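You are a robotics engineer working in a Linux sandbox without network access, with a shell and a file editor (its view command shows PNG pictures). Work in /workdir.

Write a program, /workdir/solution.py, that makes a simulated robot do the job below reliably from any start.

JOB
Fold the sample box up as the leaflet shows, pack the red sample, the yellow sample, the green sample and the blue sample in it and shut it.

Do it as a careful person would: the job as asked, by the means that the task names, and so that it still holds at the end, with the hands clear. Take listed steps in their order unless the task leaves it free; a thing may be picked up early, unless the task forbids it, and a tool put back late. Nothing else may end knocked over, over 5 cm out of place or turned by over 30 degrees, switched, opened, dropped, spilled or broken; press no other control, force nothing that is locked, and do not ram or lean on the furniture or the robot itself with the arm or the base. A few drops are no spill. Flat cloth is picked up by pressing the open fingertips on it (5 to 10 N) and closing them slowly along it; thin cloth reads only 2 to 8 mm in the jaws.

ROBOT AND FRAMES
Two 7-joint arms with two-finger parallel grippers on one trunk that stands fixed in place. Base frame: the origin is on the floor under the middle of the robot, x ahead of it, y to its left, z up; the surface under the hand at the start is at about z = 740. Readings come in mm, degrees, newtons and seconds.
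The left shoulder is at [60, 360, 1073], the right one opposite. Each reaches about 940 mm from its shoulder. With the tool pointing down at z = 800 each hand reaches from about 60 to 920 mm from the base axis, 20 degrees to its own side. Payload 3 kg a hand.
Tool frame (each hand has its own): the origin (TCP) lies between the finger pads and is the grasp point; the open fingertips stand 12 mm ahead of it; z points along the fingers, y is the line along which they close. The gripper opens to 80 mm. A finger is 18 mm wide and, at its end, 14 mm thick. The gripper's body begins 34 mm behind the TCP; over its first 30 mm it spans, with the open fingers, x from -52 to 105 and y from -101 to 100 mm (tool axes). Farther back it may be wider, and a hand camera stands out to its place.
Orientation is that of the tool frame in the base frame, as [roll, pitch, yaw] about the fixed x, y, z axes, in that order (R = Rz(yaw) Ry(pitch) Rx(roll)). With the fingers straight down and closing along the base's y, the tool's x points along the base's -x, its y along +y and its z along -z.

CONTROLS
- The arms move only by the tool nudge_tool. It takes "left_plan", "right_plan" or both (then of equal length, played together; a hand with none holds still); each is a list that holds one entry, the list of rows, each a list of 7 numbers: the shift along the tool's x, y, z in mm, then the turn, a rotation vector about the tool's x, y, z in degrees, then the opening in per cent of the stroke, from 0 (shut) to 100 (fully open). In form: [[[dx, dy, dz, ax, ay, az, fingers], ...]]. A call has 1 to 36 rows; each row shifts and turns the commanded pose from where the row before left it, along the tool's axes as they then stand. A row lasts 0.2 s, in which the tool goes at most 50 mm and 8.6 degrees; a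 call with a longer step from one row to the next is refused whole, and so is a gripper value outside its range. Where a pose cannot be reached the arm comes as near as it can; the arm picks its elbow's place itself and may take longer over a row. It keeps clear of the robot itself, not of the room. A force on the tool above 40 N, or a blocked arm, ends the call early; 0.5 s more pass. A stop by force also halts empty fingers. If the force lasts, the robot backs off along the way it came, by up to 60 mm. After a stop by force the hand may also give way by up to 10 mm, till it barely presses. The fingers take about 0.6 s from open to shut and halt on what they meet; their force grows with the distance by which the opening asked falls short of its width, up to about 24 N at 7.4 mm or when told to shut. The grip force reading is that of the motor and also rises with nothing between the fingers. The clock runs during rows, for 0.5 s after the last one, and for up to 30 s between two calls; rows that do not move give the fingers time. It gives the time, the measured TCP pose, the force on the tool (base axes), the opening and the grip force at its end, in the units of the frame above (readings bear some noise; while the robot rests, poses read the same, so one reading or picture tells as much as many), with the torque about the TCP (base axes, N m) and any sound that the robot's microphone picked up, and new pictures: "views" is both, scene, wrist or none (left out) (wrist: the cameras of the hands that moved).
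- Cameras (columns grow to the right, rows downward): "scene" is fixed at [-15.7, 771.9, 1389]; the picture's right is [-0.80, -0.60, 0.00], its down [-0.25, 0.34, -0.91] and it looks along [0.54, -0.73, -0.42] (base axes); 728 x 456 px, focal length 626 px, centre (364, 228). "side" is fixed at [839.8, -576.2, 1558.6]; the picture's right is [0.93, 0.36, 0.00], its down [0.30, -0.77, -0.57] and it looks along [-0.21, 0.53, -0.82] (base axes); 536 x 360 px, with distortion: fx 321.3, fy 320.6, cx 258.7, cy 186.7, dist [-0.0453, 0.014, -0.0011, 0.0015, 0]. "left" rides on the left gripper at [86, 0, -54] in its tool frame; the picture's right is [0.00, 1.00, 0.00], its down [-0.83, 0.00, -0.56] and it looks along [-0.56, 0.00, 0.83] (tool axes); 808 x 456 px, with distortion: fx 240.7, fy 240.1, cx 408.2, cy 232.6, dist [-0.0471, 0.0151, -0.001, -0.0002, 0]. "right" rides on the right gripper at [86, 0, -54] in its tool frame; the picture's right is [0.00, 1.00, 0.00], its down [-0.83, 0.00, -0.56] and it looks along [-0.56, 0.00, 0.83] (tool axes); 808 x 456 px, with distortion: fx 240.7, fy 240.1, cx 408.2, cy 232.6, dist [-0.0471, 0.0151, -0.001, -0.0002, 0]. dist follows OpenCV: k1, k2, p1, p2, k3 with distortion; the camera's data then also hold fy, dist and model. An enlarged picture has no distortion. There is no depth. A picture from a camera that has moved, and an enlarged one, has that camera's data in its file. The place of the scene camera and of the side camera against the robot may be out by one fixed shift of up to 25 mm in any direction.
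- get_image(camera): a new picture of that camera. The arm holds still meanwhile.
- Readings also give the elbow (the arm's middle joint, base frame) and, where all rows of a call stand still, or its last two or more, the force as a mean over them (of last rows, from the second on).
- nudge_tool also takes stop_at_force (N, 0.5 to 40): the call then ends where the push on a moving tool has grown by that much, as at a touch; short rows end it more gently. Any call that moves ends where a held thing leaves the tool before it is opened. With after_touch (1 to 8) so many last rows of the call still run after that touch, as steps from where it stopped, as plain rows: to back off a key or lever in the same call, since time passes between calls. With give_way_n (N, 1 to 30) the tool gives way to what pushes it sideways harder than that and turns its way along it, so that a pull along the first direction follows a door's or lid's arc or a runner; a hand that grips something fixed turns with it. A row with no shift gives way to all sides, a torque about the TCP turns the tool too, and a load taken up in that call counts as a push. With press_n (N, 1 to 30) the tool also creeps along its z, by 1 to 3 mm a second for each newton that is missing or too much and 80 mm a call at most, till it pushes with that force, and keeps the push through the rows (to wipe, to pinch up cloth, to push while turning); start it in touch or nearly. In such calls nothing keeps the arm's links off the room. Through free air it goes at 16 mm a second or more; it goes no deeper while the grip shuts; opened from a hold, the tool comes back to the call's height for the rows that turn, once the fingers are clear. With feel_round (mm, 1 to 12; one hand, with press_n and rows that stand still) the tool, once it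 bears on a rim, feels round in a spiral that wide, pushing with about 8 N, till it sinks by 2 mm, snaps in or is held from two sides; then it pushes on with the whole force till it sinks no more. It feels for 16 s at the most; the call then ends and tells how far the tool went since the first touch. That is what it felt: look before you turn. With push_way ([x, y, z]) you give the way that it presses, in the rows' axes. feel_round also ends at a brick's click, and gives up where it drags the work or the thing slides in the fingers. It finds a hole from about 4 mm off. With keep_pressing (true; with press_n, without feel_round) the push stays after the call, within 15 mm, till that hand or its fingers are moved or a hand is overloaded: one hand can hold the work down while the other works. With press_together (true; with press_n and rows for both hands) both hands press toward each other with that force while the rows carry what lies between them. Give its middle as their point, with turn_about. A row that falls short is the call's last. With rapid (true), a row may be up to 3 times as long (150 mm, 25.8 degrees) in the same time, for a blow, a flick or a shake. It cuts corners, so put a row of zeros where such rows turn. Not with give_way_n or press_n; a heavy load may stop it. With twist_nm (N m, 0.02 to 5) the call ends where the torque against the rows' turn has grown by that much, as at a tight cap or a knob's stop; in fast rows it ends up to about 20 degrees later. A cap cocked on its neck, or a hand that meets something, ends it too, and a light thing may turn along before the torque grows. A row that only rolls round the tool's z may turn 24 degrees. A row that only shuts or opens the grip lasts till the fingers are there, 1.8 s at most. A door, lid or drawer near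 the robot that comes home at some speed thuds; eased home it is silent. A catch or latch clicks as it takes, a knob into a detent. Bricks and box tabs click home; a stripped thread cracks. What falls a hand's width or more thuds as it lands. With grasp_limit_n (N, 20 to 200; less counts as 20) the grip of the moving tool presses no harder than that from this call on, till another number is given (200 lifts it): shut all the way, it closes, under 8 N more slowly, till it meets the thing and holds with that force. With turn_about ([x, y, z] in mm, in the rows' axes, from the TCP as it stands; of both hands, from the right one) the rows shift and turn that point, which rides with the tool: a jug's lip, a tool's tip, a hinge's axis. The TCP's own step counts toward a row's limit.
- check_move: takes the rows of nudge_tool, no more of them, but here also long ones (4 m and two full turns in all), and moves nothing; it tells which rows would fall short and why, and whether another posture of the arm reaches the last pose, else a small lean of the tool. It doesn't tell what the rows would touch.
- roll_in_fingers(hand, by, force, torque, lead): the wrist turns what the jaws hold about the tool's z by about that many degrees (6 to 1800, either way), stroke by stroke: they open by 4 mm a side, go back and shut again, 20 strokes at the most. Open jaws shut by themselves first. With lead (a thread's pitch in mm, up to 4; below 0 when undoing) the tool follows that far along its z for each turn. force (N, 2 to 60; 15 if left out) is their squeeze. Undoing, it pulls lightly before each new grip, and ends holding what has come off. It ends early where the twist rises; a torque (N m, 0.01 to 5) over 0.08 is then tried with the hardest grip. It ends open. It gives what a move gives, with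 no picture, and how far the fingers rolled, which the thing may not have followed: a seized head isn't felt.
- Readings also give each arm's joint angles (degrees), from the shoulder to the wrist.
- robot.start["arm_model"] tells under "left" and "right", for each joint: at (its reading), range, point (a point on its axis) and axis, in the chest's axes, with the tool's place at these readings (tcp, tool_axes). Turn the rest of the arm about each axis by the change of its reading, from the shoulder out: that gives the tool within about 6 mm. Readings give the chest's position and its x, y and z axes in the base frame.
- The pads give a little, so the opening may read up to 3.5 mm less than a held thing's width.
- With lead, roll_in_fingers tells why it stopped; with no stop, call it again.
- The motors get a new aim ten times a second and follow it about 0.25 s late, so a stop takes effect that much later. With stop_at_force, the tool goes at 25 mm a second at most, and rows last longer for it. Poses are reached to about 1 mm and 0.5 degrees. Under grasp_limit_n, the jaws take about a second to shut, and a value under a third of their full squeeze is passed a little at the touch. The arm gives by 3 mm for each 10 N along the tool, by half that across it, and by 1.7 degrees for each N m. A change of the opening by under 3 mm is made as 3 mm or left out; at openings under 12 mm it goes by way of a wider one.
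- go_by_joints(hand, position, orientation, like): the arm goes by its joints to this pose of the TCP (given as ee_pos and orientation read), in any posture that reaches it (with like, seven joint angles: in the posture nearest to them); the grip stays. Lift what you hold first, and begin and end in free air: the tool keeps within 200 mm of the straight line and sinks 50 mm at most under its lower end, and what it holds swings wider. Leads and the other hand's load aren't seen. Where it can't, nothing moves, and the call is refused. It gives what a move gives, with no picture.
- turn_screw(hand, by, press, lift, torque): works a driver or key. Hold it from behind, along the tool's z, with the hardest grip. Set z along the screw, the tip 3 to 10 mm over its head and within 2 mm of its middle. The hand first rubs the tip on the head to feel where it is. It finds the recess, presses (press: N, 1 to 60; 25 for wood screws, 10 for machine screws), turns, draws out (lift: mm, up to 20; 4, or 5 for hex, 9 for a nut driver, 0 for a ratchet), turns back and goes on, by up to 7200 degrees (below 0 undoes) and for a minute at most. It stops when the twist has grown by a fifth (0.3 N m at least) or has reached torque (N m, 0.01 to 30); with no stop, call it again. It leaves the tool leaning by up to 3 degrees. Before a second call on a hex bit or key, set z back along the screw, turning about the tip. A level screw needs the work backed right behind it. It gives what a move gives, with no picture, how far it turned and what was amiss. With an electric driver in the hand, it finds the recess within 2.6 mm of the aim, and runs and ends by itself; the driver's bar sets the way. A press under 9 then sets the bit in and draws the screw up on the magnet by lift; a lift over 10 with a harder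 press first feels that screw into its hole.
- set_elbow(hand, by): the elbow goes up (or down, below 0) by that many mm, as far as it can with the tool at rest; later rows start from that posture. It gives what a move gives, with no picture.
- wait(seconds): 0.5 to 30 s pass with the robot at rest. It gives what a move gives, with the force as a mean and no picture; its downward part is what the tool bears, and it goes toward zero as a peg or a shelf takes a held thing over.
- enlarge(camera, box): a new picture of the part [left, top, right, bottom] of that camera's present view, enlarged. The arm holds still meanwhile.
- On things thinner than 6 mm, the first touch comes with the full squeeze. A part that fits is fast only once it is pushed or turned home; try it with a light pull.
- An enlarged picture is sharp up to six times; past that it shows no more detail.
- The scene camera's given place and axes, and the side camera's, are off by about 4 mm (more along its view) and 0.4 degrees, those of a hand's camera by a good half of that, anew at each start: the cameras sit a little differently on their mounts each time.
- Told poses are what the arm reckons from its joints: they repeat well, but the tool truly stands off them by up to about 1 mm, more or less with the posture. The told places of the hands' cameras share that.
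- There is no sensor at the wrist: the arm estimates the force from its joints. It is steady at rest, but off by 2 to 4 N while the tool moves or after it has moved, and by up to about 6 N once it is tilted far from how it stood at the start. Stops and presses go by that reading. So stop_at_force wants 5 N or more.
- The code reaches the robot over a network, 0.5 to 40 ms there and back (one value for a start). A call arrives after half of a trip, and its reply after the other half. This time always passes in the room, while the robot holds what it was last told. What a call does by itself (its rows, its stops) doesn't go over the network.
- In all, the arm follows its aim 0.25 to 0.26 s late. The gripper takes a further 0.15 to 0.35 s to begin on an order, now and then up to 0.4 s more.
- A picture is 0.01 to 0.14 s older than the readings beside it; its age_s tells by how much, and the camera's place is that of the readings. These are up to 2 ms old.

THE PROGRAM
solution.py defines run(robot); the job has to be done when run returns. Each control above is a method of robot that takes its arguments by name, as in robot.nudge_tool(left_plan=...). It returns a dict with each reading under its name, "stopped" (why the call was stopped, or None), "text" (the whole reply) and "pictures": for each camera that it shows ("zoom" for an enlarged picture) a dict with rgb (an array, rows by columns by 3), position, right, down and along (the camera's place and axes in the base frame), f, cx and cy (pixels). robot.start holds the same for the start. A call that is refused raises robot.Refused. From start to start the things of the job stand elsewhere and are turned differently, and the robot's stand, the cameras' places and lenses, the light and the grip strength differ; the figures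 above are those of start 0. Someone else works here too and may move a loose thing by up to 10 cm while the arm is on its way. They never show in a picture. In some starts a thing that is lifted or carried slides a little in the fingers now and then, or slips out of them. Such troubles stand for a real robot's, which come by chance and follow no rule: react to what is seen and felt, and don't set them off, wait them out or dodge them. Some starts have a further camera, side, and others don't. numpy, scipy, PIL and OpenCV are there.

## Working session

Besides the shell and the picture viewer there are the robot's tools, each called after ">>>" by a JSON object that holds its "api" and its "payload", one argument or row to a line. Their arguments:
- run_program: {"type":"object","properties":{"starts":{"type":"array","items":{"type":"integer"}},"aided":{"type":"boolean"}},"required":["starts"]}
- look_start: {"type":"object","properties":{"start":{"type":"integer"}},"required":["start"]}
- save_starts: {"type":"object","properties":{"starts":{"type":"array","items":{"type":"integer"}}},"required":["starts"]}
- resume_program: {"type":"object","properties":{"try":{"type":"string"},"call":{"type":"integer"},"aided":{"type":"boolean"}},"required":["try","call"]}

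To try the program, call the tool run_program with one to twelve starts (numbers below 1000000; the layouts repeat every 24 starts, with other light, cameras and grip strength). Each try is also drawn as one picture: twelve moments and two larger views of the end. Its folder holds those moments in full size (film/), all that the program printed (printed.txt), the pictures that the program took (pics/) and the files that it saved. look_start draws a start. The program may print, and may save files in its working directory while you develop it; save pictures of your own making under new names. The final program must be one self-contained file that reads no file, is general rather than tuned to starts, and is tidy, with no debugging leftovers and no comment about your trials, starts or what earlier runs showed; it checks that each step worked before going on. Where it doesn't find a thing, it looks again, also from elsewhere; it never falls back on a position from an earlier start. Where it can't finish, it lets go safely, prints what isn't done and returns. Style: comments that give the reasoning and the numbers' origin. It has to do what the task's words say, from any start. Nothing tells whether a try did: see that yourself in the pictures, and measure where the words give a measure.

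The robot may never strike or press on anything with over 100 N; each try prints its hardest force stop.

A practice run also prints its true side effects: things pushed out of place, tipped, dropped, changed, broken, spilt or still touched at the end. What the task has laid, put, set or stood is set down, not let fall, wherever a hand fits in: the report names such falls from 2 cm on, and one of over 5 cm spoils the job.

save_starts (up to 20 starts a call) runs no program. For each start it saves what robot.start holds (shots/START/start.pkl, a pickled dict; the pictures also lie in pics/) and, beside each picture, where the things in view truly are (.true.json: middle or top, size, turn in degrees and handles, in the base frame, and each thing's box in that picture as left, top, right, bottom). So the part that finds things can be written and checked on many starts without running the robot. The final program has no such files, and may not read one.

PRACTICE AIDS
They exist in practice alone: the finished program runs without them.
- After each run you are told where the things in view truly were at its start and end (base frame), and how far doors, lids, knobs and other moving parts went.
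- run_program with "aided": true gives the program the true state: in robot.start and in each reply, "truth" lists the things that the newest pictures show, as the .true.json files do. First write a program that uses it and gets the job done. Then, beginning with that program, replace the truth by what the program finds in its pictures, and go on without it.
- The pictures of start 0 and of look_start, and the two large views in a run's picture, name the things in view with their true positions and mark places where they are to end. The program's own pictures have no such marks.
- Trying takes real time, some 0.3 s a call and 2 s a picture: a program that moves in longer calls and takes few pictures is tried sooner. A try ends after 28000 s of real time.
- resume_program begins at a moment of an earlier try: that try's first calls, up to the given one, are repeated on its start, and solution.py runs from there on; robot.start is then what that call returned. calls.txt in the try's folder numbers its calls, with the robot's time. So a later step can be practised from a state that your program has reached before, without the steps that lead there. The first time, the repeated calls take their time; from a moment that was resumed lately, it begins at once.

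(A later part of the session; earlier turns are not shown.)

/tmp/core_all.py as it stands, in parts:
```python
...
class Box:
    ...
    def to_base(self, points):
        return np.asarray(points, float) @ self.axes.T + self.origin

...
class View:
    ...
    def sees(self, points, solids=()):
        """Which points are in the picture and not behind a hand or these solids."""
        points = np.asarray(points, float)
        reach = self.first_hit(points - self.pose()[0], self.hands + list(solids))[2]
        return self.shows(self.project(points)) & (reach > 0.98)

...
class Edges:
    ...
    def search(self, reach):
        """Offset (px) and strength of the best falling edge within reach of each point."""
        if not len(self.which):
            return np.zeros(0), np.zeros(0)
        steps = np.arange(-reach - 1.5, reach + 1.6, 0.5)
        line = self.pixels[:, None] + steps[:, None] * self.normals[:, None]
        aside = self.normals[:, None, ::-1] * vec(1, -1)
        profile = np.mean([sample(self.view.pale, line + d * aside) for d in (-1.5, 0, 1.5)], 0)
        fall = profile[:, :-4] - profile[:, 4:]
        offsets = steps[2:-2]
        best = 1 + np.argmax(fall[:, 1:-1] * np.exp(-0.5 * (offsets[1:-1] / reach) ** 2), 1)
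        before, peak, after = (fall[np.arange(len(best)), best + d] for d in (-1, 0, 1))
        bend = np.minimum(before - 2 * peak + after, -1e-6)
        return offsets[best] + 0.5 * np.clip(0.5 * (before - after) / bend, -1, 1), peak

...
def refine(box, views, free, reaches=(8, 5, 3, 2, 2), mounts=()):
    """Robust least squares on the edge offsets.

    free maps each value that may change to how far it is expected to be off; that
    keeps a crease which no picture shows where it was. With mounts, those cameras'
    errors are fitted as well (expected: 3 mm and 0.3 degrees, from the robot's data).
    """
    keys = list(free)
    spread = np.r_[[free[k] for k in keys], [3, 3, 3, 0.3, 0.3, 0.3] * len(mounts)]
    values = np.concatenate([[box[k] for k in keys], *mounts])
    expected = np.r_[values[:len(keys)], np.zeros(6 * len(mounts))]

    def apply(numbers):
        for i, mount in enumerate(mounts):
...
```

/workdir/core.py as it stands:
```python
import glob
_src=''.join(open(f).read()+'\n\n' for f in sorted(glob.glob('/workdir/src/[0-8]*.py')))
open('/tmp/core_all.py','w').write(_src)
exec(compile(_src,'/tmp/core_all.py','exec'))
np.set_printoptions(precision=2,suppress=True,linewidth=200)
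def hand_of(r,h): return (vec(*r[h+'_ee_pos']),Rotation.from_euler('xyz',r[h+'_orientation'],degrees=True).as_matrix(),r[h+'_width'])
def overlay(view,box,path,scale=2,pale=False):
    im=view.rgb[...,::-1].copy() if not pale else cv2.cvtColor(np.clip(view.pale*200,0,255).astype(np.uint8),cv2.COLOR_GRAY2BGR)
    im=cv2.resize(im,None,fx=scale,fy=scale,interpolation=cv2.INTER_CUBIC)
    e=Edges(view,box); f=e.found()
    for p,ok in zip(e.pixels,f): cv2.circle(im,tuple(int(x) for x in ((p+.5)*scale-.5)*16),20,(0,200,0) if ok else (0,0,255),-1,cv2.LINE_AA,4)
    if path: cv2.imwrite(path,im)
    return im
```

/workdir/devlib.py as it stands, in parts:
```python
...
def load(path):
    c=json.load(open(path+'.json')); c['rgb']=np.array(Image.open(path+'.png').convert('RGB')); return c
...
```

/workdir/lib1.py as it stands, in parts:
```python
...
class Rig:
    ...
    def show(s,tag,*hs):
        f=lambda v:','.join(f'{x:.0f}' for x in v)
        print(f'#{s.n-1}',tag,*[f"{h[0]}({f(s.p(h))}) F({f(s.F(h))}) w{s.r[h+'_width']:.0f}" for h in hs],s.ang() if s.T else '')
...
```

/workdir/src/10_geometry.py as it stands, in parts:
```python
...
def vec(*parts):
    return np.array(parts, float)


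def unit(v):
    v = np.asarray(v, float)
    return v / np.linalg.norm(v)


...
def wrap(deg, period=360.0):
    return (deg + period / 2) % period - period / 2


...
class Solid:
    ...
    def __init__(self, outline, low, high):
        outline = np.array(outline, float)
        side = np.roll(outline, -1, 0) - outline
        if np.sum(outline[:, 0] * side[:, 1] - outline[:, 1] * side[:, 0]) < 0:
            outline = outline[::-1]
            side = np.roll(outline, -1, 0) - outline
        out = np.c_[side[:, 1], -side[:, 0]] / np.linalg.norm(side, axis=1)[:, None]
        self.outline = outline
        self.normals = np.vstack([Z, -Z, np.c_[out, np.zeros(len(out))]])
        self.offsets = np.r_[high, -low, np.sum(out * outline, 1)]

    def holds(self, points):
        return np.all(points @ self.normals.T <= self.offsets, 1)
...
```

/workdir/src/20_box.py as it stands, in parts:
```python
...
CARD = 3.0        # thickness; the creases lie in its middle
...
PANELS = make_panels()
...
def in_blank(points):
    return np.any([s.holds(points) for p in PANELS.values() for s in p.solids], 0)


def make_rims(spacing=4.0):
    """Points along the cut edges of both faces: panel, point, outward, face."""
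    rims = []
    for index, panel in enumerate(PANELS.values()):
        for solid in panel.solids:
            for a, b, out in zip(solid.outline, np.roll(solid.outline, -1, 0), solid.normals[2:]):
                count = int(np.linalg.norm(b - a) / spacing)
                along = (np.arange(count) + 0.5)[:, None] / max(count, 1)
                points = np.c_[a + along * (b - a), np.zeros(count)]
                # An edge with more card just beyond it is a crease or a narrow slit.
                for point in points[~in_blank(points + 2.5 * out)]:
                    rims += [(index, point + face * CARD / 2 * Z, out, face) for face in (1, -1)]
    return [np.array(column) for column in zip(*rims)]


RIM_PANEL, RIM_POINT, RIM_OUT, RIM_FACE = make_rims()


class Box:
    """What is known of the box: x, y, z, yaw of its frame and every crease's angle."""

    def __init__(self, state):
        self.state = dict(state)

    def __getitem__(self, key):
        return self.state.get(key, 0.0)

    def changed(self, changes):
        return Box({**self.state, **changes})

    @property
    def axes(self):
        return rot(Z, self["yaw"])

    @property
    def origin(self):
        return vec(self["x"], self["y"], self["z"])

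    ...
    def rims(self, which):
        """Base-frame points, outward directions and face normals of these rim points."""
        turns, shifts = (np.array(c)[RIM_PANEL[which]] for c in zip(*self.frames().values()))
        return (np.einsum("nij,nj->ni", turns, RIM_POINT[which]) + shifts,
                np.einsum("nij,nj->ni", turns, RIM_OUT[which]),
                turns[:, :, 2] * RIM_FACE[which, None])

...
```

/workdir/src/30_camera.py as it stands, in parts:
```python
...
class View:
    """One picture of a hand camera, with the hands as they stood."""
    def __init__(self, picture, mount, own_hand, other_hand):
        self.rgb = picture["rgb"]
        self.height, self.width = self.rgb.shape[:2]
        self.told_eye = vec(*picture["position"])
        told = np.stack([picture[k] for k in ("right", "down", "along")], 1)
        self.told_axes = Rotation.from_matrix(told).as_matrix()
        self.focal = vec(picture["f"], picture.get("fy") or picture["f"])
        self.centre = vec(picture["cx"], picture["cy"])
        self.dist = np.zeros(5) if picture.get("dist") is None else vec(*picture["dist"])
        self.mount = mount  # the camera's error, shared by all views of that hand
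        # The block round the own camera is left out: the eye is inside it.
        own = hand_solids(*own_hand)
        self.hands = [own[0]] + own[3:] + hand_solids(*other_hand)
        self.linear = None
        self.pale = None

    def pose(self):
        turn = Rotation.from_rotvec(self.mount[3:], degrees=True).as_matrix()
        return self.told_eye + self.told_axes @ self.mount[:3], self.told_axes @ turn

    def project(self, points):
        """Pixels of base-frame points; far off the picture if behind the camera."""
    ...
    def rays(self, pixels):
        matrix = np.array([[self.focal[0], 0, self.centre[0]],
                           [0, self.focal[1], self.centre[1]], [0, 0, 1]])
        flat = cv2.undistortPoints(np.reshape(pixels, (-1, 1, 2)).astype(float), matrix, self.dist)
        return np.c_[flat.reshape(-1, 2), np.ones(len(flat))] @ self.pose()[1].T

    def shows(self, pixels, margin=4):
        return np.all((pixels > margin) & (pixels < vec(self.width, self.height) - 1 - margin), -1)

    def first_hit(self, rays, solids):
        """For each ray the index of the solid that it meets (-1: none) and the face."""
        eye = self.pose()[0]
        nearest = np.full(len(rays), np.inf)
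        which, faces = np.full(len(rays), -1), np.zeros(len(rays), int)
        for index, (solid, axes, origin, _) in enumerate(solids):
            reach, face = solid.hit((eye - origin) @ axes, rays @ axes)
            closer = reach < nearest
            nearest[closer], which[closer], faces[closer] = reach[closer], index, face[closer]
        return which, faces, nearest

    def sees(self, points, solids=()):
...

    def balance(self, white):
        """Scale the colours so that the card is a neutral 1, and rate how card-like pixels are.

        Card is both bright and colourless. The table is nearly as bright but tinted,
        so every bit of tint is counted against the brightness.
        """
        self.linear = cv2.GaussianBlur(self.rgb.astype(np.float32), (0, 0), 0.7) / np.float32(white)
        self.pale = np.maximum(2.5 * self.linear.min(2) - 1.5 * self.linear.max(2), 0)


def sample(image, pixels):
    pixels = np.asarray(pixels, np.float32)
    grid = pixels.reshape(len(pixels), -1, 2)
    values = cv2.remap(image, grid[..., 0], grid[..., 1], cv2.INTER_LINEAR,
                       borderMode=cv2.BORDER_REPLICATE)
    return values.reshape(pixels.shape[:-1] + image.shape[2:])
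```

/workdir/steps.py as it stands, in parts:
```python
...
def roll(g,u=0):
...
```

View /workdir/v/a.png

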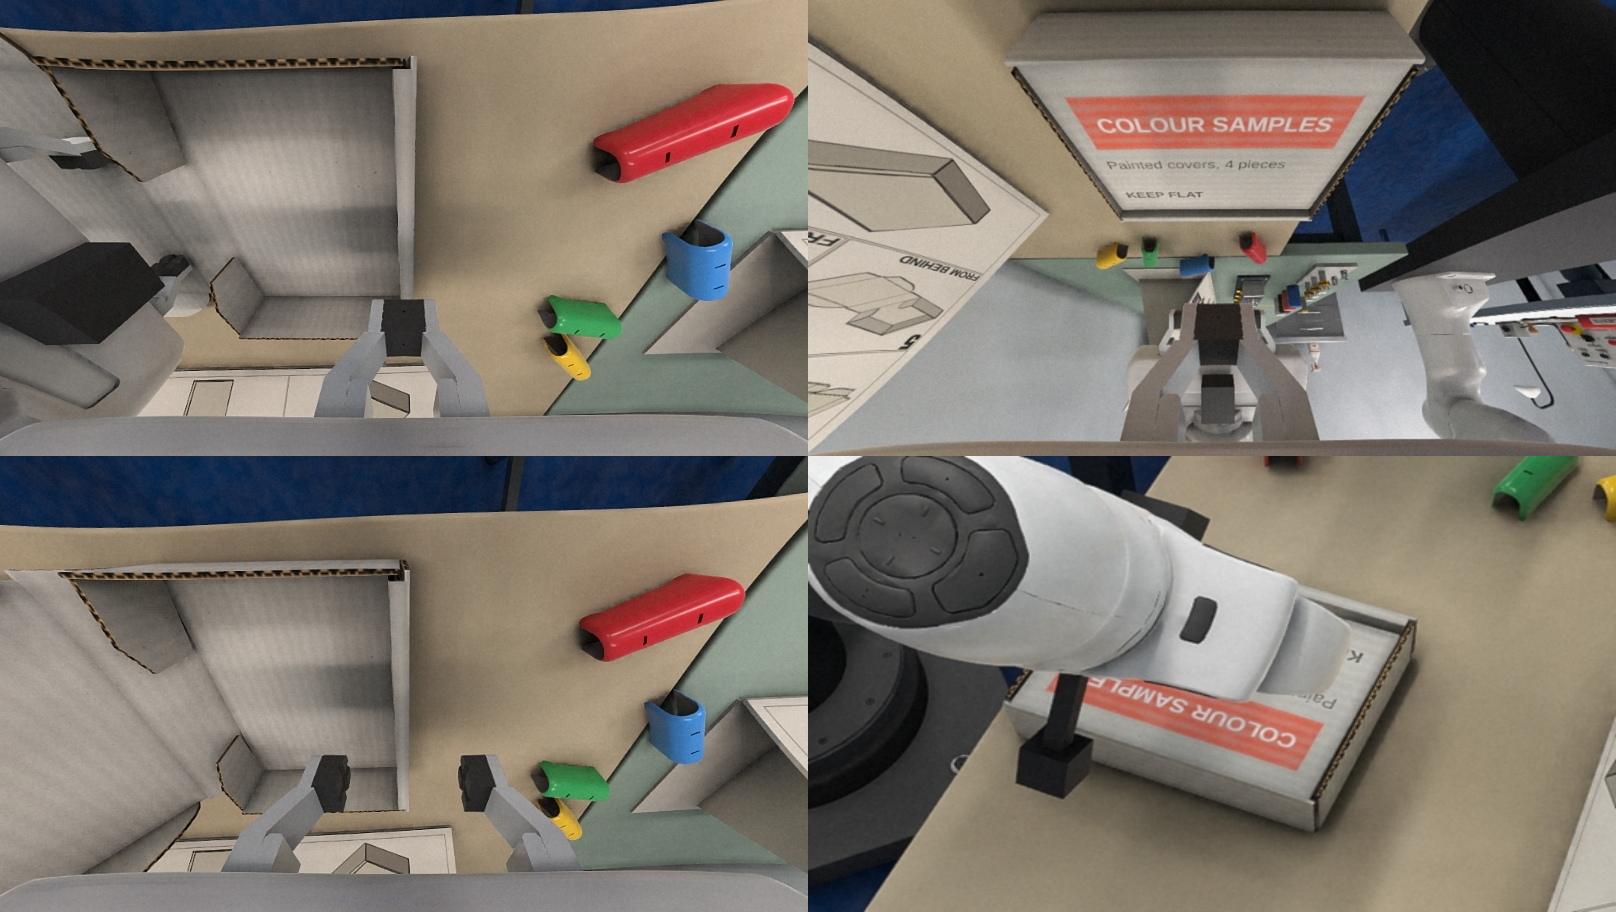

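```bash
cd /workdir && python3 - <<'E'
import re
p='src/20_box.py'; s=open(p).read()
a=s.index('def make_rims'); b=s.index('class Box:')
s=s[:a]+'''def make_rims(spacing=4.0):
    """Points on the box's edges: panel, point, direction along the edge, face.

    A cut edge has points on both faces (+1, -1), with the card to the left of the
    direction as seen from that face. A crease has them on its axis (face 0), once in
    each direction, since either side of it may turn out to be the box's outline.
    """
    rims = []
    for index, panel in enumerate(PANELS.values()):
        for solid in panel.solids:
            solid.cut = np.zeros(len(solid.normals), bool)
            corners = np.c_[solid.outline, np.zeros(len(solid.outline))]
            for k, (a, b) in enumerate(zip(corners, np.roll(corners, -1, 0)), 2):
                count = max(1, int(np.linalg.norm(b - a) / spacing))
                points = a + (np.arange(count)[:, None] + 0.5) / count * (b - a)
                cut = ~in_blank(points + solid.normals[k])
                solid.cut[k] = cut.mean() > 0.5
                hinged = panel.parent and np.linalg.norm(np.cross(a + b - 2 * panel.hinge, panel.axis)) < 0.1
                for s in (1, -1):
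                    rims += [(index, p + s * CARD / 2 * Z, s * unit(b - a), s) for p in points[cut]]
                    rims += [(index, p, s * unit(b - a), 0) for p in points[~cut] if hinged]
    return [np.array(column) for column in zip(*rims)]


RIM_PANEL, RIM_POINT, RIM_ALONG, RIM_FACE = make_rims()


def rims_carried_by(creases):
    """Which rim points move when one of these creases turns."""
    carried = set(creases)
    for name, panel in PANELS.items():
        if panel.parent in carried:
            carried.add(name)
    return np.array([name in carried for name in PANELS])[RIM_PANEL]


'''+s[b:]
s=s.replace('"""Base-frame points, outward directions and face normals of these rim points."""','"""Base-frame points, edge directions and face normals of these rim points."""').replace('RIM_OUT[which]','RIM_ALONG[which]')
open(p,'w').write(s)

p='src/30_camera.py'; s=open(p).read()
s=s.replace('''        self.mount = mount  # the camera's error, shared by all views of that hand
''','''        # Shared by all views of this hand: the camera's shift and turn on its mount,
        # then the arm's own offset in x and y.
        self.mount = mount
''')
s=s.replace('''        self.linear = None
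        self.pale = None
''','''        # The palest tenth of any picture is card or paper, which gives the white. Card is
        # both bright and colourless; the table is nearly as bright but tinted, so every
        # bit of tint is counted against the brightness.
        smooth = cv2.GaussianBlur(self.rgb.astype(np.float32), (0, 0), 0.7)
        least = smooth.min(2)
        self.colour = smooth / np.median(smooth[least >= np.percentile(least, 90)], 0)
        self.pale = np.maximum(2.5 * self.colour.min(2) - 1.5 * self.colour.max(2), 0)
''')
s=s.replace('''        turn = Rotation.from_rotvec(self.mount[3:], degrees=True).as_matrix()
        return self.told_eye + self.told_axes @ self.mount[:3], self.told_axes @ turn
''','''        turn = Rotation.from_rotvec(self.mount[3:6], degrees=True).as_matrix()
        eye = self.told_eye + self.told_axes @ self.mount[:3] + vec(*self.mount[6:], 0)
        return eye, self.told_axes @ turn
''')
a=s.index('    def balance'); b=s.index('def sample(')
s=s[:a].rstrip()+'\n\n\n'+s[b:]
s=s.replace('''        """For each ray the index of the solid that it meets (-1: none) and the face."""
        eye = self.pose()[0]
        nearest = np.full(len(rays), np.inf)
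        which, faces = np.full(len(rays), -1), np.zeros(len(rays), int)
        for index, (solid, axes, origin, _) in enumerate(solids):
            reach, face = solid.hit((eye - origin) @ axes, rays @ axes)
            closer = reach < nearest
            nearest[closer], which[closer], faces[closer] = reach[closer], index, face[closer]
        return which, faces, nearest
''','''        """For each ray: the solid that it meets (-1: none), if at a cut edge, and how far."""
        eye = self.pose()[0]
        nearest = np.full(len(rays), np.inf)
        which, cut = np.full(len(rays), -1), np.zeros(len(rays), bool)
        for index, (solid, axes, origin, _) in enumerate(solids):
            reach, face = solid.hit((eye - origin) @ axes, rays @ axes)
            closer = reach < nearest
            nearest[closer], which[closer], cut[closer] = reach[closer], index, solid.cut[face[closer]]
        return which, cut, nearest
''')
s=s.replace('def sample(image','def lookup(image')
open(p,'w').write(s)
p='src/10_geometry.py'; s=open(p).read()
s=s.replace('''np.sum(out * outline, 1)]
''','''np.sum(out * outline, 1)]
        self.cut = np.zeros(len(self.normals), bool)  # faces that are cut edges of card
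''')
open(p,'w').write(s)
p='src/20_box.py'; s=open(p).read()
s=s.replace("            solid.cut = np.zeros(len(solid.normals), bool)\n","")
open(p,'w').write(s)
E
cat > src/40_fit.py <<'E'
# ---------------------------------------------------------------------------
# Fitting the box to pictures by its edges
# ---------------------------------------------------------------------------

EDGE_STEP = 0.10  # least fall in paleness over 2 px that counts as an edge; grain gives ~0.03
ALL_RIMS = np.arange(len(RIM_PANEL))
MOUNT_SPREAD = [3, 3, 3, 0.3, 0.3, 0.3]  # mm and degrees, from the robot's data


class Edges:
    """The rim points where a view should show white card end against something darker."""

    def __init__(self, view, box, which=ALL_RIMS):
        points, along, facing = box.rims(which)
        sight = view.pose()[0] - points
        distance = np.linalg.norm(sight, axis=1)
        crease = RIM_FACE[which] == 0
        # A crease's outline lies half the card's thickness beside its axis.
        beside = np.cross(along, sight)
        beside /= np.linalg.norm(beside, axis=1)[:, None]
        pixels = view.project(points + CARD / 2 * beside * crease[:, None])
        step = view.project(points + along) - view.project(points)
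        normals = np.c_[-step[:, 1], step[:, 0]] / (np.linalg.norm(step, axis=1)[:, None] + 1e-9)
        # A face seen flatter than 10 degrees is too thin to give an edge.
        keep = view.shows(pixels, 6) & (crease | (np.sum(sight * facing, 1) > 0.17 * distance))
        if keep.any():
            solids = box.solids() + view.hands
            is_card = np.array([name in PANELS for *_, name in solids] + [False])
            probes = np.vstack([pixels[keep] + d * normals[keep] for d in (-2.0, 0.8, 2.5)])
            hit, cut, depth = (a.reshape(3, -1) for a in view.first_hit(view.rays(probes), solids))
            own_depth = -sight[keep] @ view.pose()[1][:, 2]
            white = is_card[hit[0]] & ~cut[0] & (np.abs(depth[0] - own_depth) < 12)
            dark = (hit[1:] == -1) | (cut[1:] & ~crease[keep])
            keep[keep] = white & dark.all(0)
        self.view, self.which = view, which[keep]
        self.pixels, self.normals = pixels[keep], normals[keep]

    def search(self, reach):
        """Offset (px) and strength of the best falling edge within reach of each point."""
        if not len(self.which):
            return np.zeros(0), np.zeros(0)
        steps = np.arange(-reach - 1.5, reach + 1.6, 0.5)
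        line = self.pixels[:, None] + steps[:, None] * self.normals[:, None]
        aside = self.normals[:, None, ::-1] * vec(1, -1)
        profile = np.mean([lookup(self.view.pale, line + d * aside) for d in (-1.5, 0, 1.5)], 0)
        fall = profile[:, :-4] - profile[:, 4:]
        offsets = steps[2:-2]
        best = 1 + np.argmax(fall[:, 1:-1] * np.exp(-0.5 * (offsets[1:-1] / reach) ** 2), 1)
        before, peak, after = (fall[np.arange(len(best)), best + d] for d in (-1, 0, 1))
        bend = np.minimum(before - 2 * peak + after, -1e-6)
        return offsets[best] + 0.5 * np.clip(0.5 * (before - after) / bend, -1, 1), peak

    def found(self, reach=2.0):
        offset, strength = self.search(reach)
        return (strength > EDGE_STEP) & (np.abs(offset) < reach + 0.3)


def support(box, views, which=ALL_RIMS, reach=2.0):
    """How many edge points the views bear out, and how many they should show."""
    found = np.concatenate([Edges(view, box, which).found(reach) for view in views])
    return int(found.sum()), len(found)


def merit(box, views, which=ALL_RIMS, reach=2.0):
    """Edges found less half of those missed: shade can hide an edge, but seldom makes one."""
    found, expected = support(box, views, which, reach)
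    return found - 0.5 * (expected - found)


def refine(box, views, free, reaches=(8, 5, 3, 2), mounts=(), which=ALL_RIMS):
    """Robust least squares on the edge offsets.

    free maps each value that may change to how far it may well be off, which keeps a
    crease that no picture shows where it was. With mounts, those cameras are fitted too.
    """
    keys = list(free)
    spread = np.r_[[free[k] for k in keys], MOUNT_SPREAD * len(mounts)]
    values = np.concatenate([[box[k] for k in keys], *(m[:6] for m in mounts)])
    expected = np.r_[values[:len(keys)], np.zeros(6 * len(mounts))]

    def apply(numbers):
        for i, mount in enumerate(mounts):
            mount[:6] = numbers[len(keys) + 6 * i:][:6]
        return box.changed(dict(zip(keys, numbers)))

    for reach in reaches:
        edges = [Edges(view, apply(values), which) for view in views]
        offset, strength = (np.concatenate(c) for c in zip(*(e.search(reach) for e in edges)))

        def across(numbers):
            trial = apply(numbers)
            return np.concatenate([np.sum(e.view.project(trial.rims(e.which)[0]) * e.normals, 1)
                                   for e in edges])

        here = across(values)
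        slope = np.stack([across(values + 0.01 * d) - here for d in np.eye(len(values))], 1) / 0.01
        step = np.zeros(len(values))
        for scale in (reach, reach * 0.7, reach * 0.5, reach * 0.5):
            # Neighbouring points share their errors, so each counts as a 2 px measurement.
            weight = 0.25 * (strength > EDGE_STEP) / (1 + ((offset - slope @ step) / scale) ** 2) ** 2
            step = np.linalg.solve(slope.T @ (slope * weight[:, None]) + np.diag(spread ** -2.0),
                                   slope.T @ (weight * offset) + (expected - values) / spread ** 2)
        values = values + step
    return apply(values)


def scan_crease(box, views, name, low, high):
    """Try a crease's whole range, in steps that move what it carries by about 2.5 mm."""
    which = ALL_RIMS[rims_carried_by([name])]
    panel = PANELS[name]
    lever = np.linalg.norm(np.cross(RIM_POINT[which] - panel.hinge, panel.axis), axis=1).max()
    angles = np.arange(low, high, np.degrees(2.5 / lever))
    scores = [merit(box.changed({name: a}), views, which, 2.5) - 0.02 * abs(a - box[name]) for a in angles]
    return box.changed({name: angles[np.argmax(scores)]})


def search_places(box, view, reach_x, reach_y, reach_yaw, step=8.0):
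    """The six likeliest places of the box in one view, by trying a grid of them."""
    smooth = cv2.GaussianBlur(view.pale, (0, 0), 1.2)
    slope = np.stack(np.gradient(smooth)[::-1], -1)
    # Every edge counts alike, so that the table's edge against the floor does not win.
    slope /= np.maximum(np.linalg.norm(slope, axis=2, keepdims=True), EDGE_STEP / 2)
    pixel = np.linalg.norm(view.pose()[0] - box.origin) / view.focal[0]
    slope = cv2.GaussianBlur(slope, (0, 0), 0.4 * step / pixel)
    shifts = np.array([(x, y, 0) for x in np.arange(-reach_x, reach_x + 1, step)
                       for y in np.arange(-reach_y, reach_y + 1, step)])
    ranked = []
    for yaw in box["yaw"] + np.arange(-reach_yaw, reach_yaw + 1, step / 2.5):
        turned = box.changed({"yaw": yaw})
        which = Edges(view, turned).which
        if not len(which):
            continue
        points, along, _ = turned.rims(which[::len(which) // 100 + 1])
        pixels = view.project(points + shifts[:, None])
        way = view.project(points + along + shifts[:, None]) - pixels
        here = lookup(slope, pixels)
        fall = (here[..., 0] * way[..., 1] - here[..., 1] * way[..., 0]) / (np.linalg.norm(way, axis=2) + 1e-9)
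        scores = np.mean(fall * view.shows(pixels), 1)
        x, y, _ = box.origin + shifts[scores.argmax()]
        ranked.append((scores.max(), turned.changed({"x": x, "y": y})))
    return [place for _, place in sorted(ranked, key=lambda r: -r[0])[:6]]


def relocate(box, views, reach_x, reach_y, reach_yaw):
    places = [refine(place, views, {"x": 10, "y": 10, "yaw": 4}, (12, 8, 5, 3))
              for place in search_places(box, views[0], reach_x, reach_y, reach_yaw)]
    return max(places + [box], key=lambda place: merit(place, views, reach=4.0))
E
python3 - <<'E'
s=open('/workdir/core.py').read()
s+='''
import pickle,json
def start_views(st):
    r=pickle.load(open(f'/workdir/shots/{st}/start.pkl','rb'))
    return [View(r['pictures'][h],np.zeros(8),hand_of(r,h),hand_of(r,o)) for h,o in (('right','left'),('left','right'))],r
def start_truth(st):
    T={}
    for f in glob.glob(f'/workdir/shots/{st}/pics/*.true.json'):
        j=json.load(open(f)); j=j if isinstance(j,list) else j.get('things',j)
        for t in j: T[t['name']]=t
    return T
'''
open('/workdir/core.py','w').write(s)
E
cat > /tmp/t3.py <<'E'
import sys,pickle,time; sys.path.insert(0,'/workdir')
from core import *
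print(len(RIM_PANEL),(RIM_FACE==0).sum())
out={}
for st in range(24):
    V,r=start_views(st); T=start_truth(st); t=time.time()
    box=relocate(Box(dict(x=680,y=-150,z=740,yaw=0)),V[:1],150,280,45)
    box=refine(box,V[:1],dict(x=5,y=5,z=5,yaw=2))
    b=T['sample box']; out[st]=box.state
    print(st,np.array([box['x']-b['centre'][0],box['y']-b['centre'][1],box['z']-740,wrap(box['yaw']-b['yaw']+180)]),support(box,V[:1]),round(time.time()-t,1),r['right_ee_pos'],r['left_ee_pos'])
pickle.dump(out,open('/tmp/boxes.pkl','wb'))
E
ls shots/0 shots/0/pics | head -20; python3 /tmp/t3.py
```

```text
shots/0:
pics
start.pkl

shots/0/pics:
000_left.json
000_left.png
000_left.true.json
000_right.json
000_right.png
000_right.true.json
000_scene.json
000_scene.png
000_scene.true.json
000_side.json
000_side.png
000_side.true.json
1770 848
0 [-5.15 -0.86  1.69 -0.04] (388, 388) 2.5 [604.7, -264.5, 988.6] [575.0, 200.8, 1064.0]
1 [-7.79 -5.63  3.14  0.06] (313, 315) 2.4 [458.7, -307.7, 1000.4] [622.0, 253.4, 1079.9]
2 [ 2.29 -4.37 -1.98 -0.08] (317, 322) 2.3 [483.6, -388.0, 994.5] [589.2, 36.6, 990.9]
3 [ 0.91 -2.59  0.25 -0.65] (359, 362) 2.4 [540.0, -309.9, 1079.9] [649.1, 204.5, 994.5]
4 [ 0.27 -5.01 -6.14  0.53] (358, 364) 2.5 [663.9, -195.7, 1015.1] [554.3, 361.6, 1011.7]
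5 [-3.51 -2.84  4.63 -0.07] (344, 349) 2.4 [534.2, -246.9, 1018.8] [533.4, 223.5, 1077.4]
6 [-3.16  0.03 -0.7   0.1 ] (328, 330) 2.3 [447.4, -294.2, 1014.0] [409.3, 32.1, 1077.7]
7 [-5.18  0.32  2.81  0.18] (365, 365) 2.4 [588.5, -335.4, 1081.0] [670.3, 161.8, 989.9]
8 [ 0.64  1.26 -6.51 -0.66] (338, 341) 2.2 [427.2, -306.6, 1053.7] [585.3, 176.0, 1027.3]
9 [-0.21  0.71 -2.16  0.18] (387, 387) 2.5 [624.2, -236.6, 982.2] [587.4, 227.9, 1074.5]
10 [-3.56 -0.06 -1.27  0.54] (364, 365) 2.5 [582.5, -261.7, 1033.6] [620.8, 249.5, 1008.3]
11 [ 0.35 -3.4   1.13  0.28] (387, 387) 2.5 [633.5, -186.7, 1006.5] [467.0, 341.6, 1039.9]
12 [-1.66 -2.    3.    0.26] (319, 321) 2.3 [523.7, -373.6, 974.7] [620.8, 158.6, 985.4]
13 [-0.02  0.01  4.55  0.  ] (319, 320) 2.4 [464.7, -257.7, 991.8] [527.9, 106.1, 1018.1]
14 [ 2.32 -0.31  0.23 -0.44] (363, 365) 2.5 [533.8, -292.4, 1035.5] [639.8, 220.6, 1067.6]
15 [-2.01 -0.7  -4.86  0.13] (359, 359) 2.5 [549.7, -412.3, 1053.4] [557.3, 165.4, 1032.1]
16 [-2.49 -3.3  -2.15  0.14] (327, 330) 2.5 [519.7, -264.2, 1040.2] [489.7, 164.1, 1073.4]
17 [ 4.94 -4.15 -7.79 -0.32] (358, 360) 2.6 [602.7, -290.5, 1069.1] [526.0, 300.8, 997.6]
18 [-2.17  3.37  0.37  0.58] (386, 388) 2.4 [625.7, -299.7, 983.8] [623.0, 248.9, 1043.8]
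19 [-3.38 -5.19 -2.9  -0.03] (277, 278) 2.3 [474.3, -200.5, 976.2] [558.8, 252.7, 997.8]
20 [-3.61 -5.11  4.36 -0.54] (307, 336) 2.3 [452.0, -302.6, 1075.7] [572.7, 133.7, 1053.6]
21 [ 2.04  0.35 -5.36 -0.33] (362, 364) 2.4 [569.7, -314.5, 1069.9] [529.9, 218.0, 1051.4]
22 [ 0.47  7.69  2.31 -0.27] (352, 355) 2.3 [531.3, -163.2, 1057.5] [469.9, 300.5, 1066.3]
23 [0.97 0.88 1.42 0.21] (363, 364) 2.4 [613.6, -310.9, 1020.8] [554.3, 180.0, 992.4]
```

```bash
cd /workdir && cat > /tmp/t4.py <<'E'
import sys,pickle,time; sys.path.insert(0,'/workdir')
from core import *
B=pickle.load(open('/tmp/boxes.pkl','rb'))
GX,GY=np.arange(400,1050,4.),np.arange(-750,550,4.)
ims=[]
for st in range(24):
    V,r=start_views(st); T=start_truth(st); box=Box(B[st])
    P=np.stack([*np.meshgrid(GX,GY,indexing='ij'),np.full((len(GX),len(GY)),740.)],-1)
    row=[]
    for v in V:
        seen=v.sees(P.reshape(-1,3)).reshape(P.shape[:2]); c=lookup(v.colour,v.project(P))*seen[...,None]
        row.append(np.clip(c*200,0,255).astype(np.uint8))
    if st in (0,2,7,13,17,22): ims.append(np.hstack(row))
    v=V[0]
    def tint(v,p):
        p=np.array(p,float); p=p[v.sees(p)]
        if not len(p): return None
        c=np.median(lookup(v.colour,v.project(p)),0); return np.r_[np.log(c[0]/c[1]),np.log(c[2]/c[1]),c[1]]
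    print(st,'table',[tint(v,box.to_base([(u,w,0) for u in range(-60,100,10) for w in (185,190)])) for v in V],end=' ')
    for k in ('red','yellow','green','blue'):
        t=T[k+' sample']; p=vec(*t['centre'])+vec(0,0,8)
        for v in V[1:]:
            if v.sees([p])[0]:
                c=lookup(v.colour,v.project([p]))[0]; print(k[0],cv2.cvtColor(c[None,None].astype(np.float32),cv2.COLOR_RGB2HSV)[0,0],end=' ')
    print()
cv2.imwrite('v/a.png',cv2.resize(np.vstack(ims)[...,::-1],None,fx=1.6,fy=1.6))
E
python3 /tmp/t4.py | cut -c1-220 | sed 's/array//g'
```

```text
0 table [([ 0.06, -0.13,  0.83], dtype=float32), ([ 0.06, -0.13,  0.77], dtype=float32)] r [355.39   0.68   1.02] y [47.89  0.82  1.01] g [140.11   0.5    0.87] b [211.66   0.73   1.03] 
1 table [([ 0.06, -0.13,  0.77], dtype=float32), ([ 0.05, -0.13,  0.76], dtype=float32)] r [355.59   0.71   0.91] y [47.17  0.8   1.03] g [141.01   0.65   0.74] b [211.98   0.73   1.03] 
2 table [([ 0.06, -0.14,  0.69], dtype=float32), ([ 0.07, -0.14,  0.7 ], dtype=float32)] r [355.08   0.74   0.89] y [47.33  0.82  0.99] g [141.48   0.64   0.69] b [213.16   0.75   0.92] 
3 table [([ 0.07, -0.15,  0.75], dtype=float32), ([ 0.08, -0.15,  0.73], dtype=float32)] r [355.79   0.65   1.03] y [47.43  0.81  1.05] g [140.92   0.63   0.75] b [213.62   0.69   1.11] 
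4 table [([ 0.06, -0.13,  0.77], dtype=float32), ([ 0.08, -0.12,  0.82], dtype=float32)] r [354.9    0.74   1.07] y [46.47  0.72  1.15] g [141.88   0.57   0.88] 
5 table [([ 0.05, -0.12,  0.82], dtype=float32), ([ 0.06, -0.12,  0.8 ], dtype=float32)] r [355.93   0.7    0.91] y [46.7   0.79  1.03] g [142.63   0.63   0.77] b [212.68   0.64   1.09] 
6 table [([ 0.07, -0.15,  0.69], dtype=float32), ([ 0.07, -0.14,  0.7 ], dtype=float32)] r [355.86   0.73   0.98] y [47.19  0.8   1.05] g [140.96   0.59   0.8 ] b [211.47   0.72   1.02] 
7 table [([ 0.07, -0.14,  0.76], dtype=float32), ([ 0.07, -0.14,  0.75], dtype=float32)] r [355.12   0.76   0.98] y [46.23  0.72  1.07] g [140.36   0.59   0.71] b [212.61   0.74   0.99] 
8 table [([ 0.06, -0.12,  0.81], dtype=float32), ([ 0.06, -0.14,  0.78], dtype=float32)] r [354.94   0.74   0.97] y [45.93  0.66  1.13] g [141.4    0.48   0.82] b [212.07   0.73   0.97] 
9 table [([ 0.08, -0.14,  0.72], dtype=float32), ([ 0.08, -0.14,  0.72], dtype=float32)] r [354.97   0.73   0.92] y [47.07  0.79  0.97] g [141.59   0.64   0.75] b [213.95   0.58   1.15] 
10 table [([ 0.06, -0.13,  0.73], dtype=float32), ([ 0.06, -0.12,  0.74], dtype=float32)] r [354.81   0.73   0.98] y [46.87  0.8   1.01] g [142.6    0.65   0.71] b [212.94   0.74   1.  ] 
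11 table [([ 0.07, -0.14,  0.72], dtype=float32), ([ 0.07, -0.27,  0.76], dtype=float32)] r [355.82   0.65   1.11] y [46.44  0.68  1.17] g [140.02   0.61   0.7 ] b [211.85   0.71   0.97] 
12 table [([ 0.06, -0.14,  0.74], dtype=float32), ([ 0.05, -0.14,  0.69], dtype=float32)] r [354.65   0.77   0.99] y [47.27  0.82  0.88] g [141.68   0.61   0.8 ] b [212.56   0.73   1.03] 
13 table [([ 0.07, -0.14,  0.61], dtype=float32), ([ 0.06, -0.21,  0.71], dtype=float32)] r [355.42   0.65   0.92] y [45.54  0.63  0.96] b [212.33   0.72   0.95] 
14 table [([ 0.07, -0.13,  0.76], dtype=float32), ([ 0.07, -0.15,  0.78], dtype=float32)] r [355.54   0.54   1.09] y [46.63  0.81  0.86] g [141.21   0.57   0.74] b [212.74   0.74   1.07] 
15 table [([ 0.06, -0.15,  0.77], dtype=float32), ([ 0.07, -0.15,  0.72], dtype=float32)] r [355.77   0.73   1.01] y [47.37  0.84  1.11] g [140.66   0.63   0.7 ] b [213.21   0.71   0.93] 
16 table [([ 0.06, -0.12,  0.76], dtype=float32), ([ 0.06, -0.12,  0.79], dtype=float32)] r [354.74   0.72   1.01] y [46.56  0.73  0.98] g [141.5    0.56   0.86] b [209.35   0.57   1.04] 
17 table [([ 0.06, -0.13,  0.73], dtype=float32), ([-0.14, -0.45,  0.76], dtype=float32)] r [354.62   0.74   1.02] y [46.22  0.66  1.15] g [141.48   0.65   0.77] 
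18 table [([ 0.06, -0.13,  0.84], dtype=float32), ([ 0.06, -0.12,  0.78], dtype=float32)] r [355.48   0.6    1.08] y [45.86  0.66  1.08] g [141.29   0.54   0.87] b [212.26   0.73   1.  ] 
19 table [([ 0.07, -0.13,  0.82], dtype=float32), ([ 0.06, -0.13,  0.72], dtype=float32)] r [354.99   0.59   1.02] y [48.69  0.79  1.06] b [212.47   0.57   1.14] 
20 table [([ 0.06, -0.15,  0.74], dtype=float32), ([ 0.07, -0.14,  0.71], dtype=float32)] r [355.5    0.69   0.94] y [46.46  0.82  0.91] g [141.71   0.66   0.71] b [212.78   0.74   0.99] 
21 table [([ 0.06, -0.12,  0.85], dtype=float32), ([ 0.06, -0.12,  0.86], dtype=float32)] r [355.     0.73   0.99] y [48.24  0.8   1.07] g [141.72   0.58   0.81] b [211.27   0.7    1.06] 
22 table [([ 0.07, -0.12,  0.78], dtype=float32), ([ 0.07, -0.11,  0.8 ], dtype=float32)] r [355.31   0.73   0.99] y [47.13  0.81  1.13] g [141.     0.62   0.82] b [211.82   0.71   1.05] 
23 table [([ 0.06, -0.13,  0.83], dtype=float32), ([ 0.06, -0.07,  0.79], dtype=float32)] r [355.13   0.58   1.08] y [47.13  0.82  1.11] g [142.75   0.64   0.67] b [212.24   0.73   1.03] 
```

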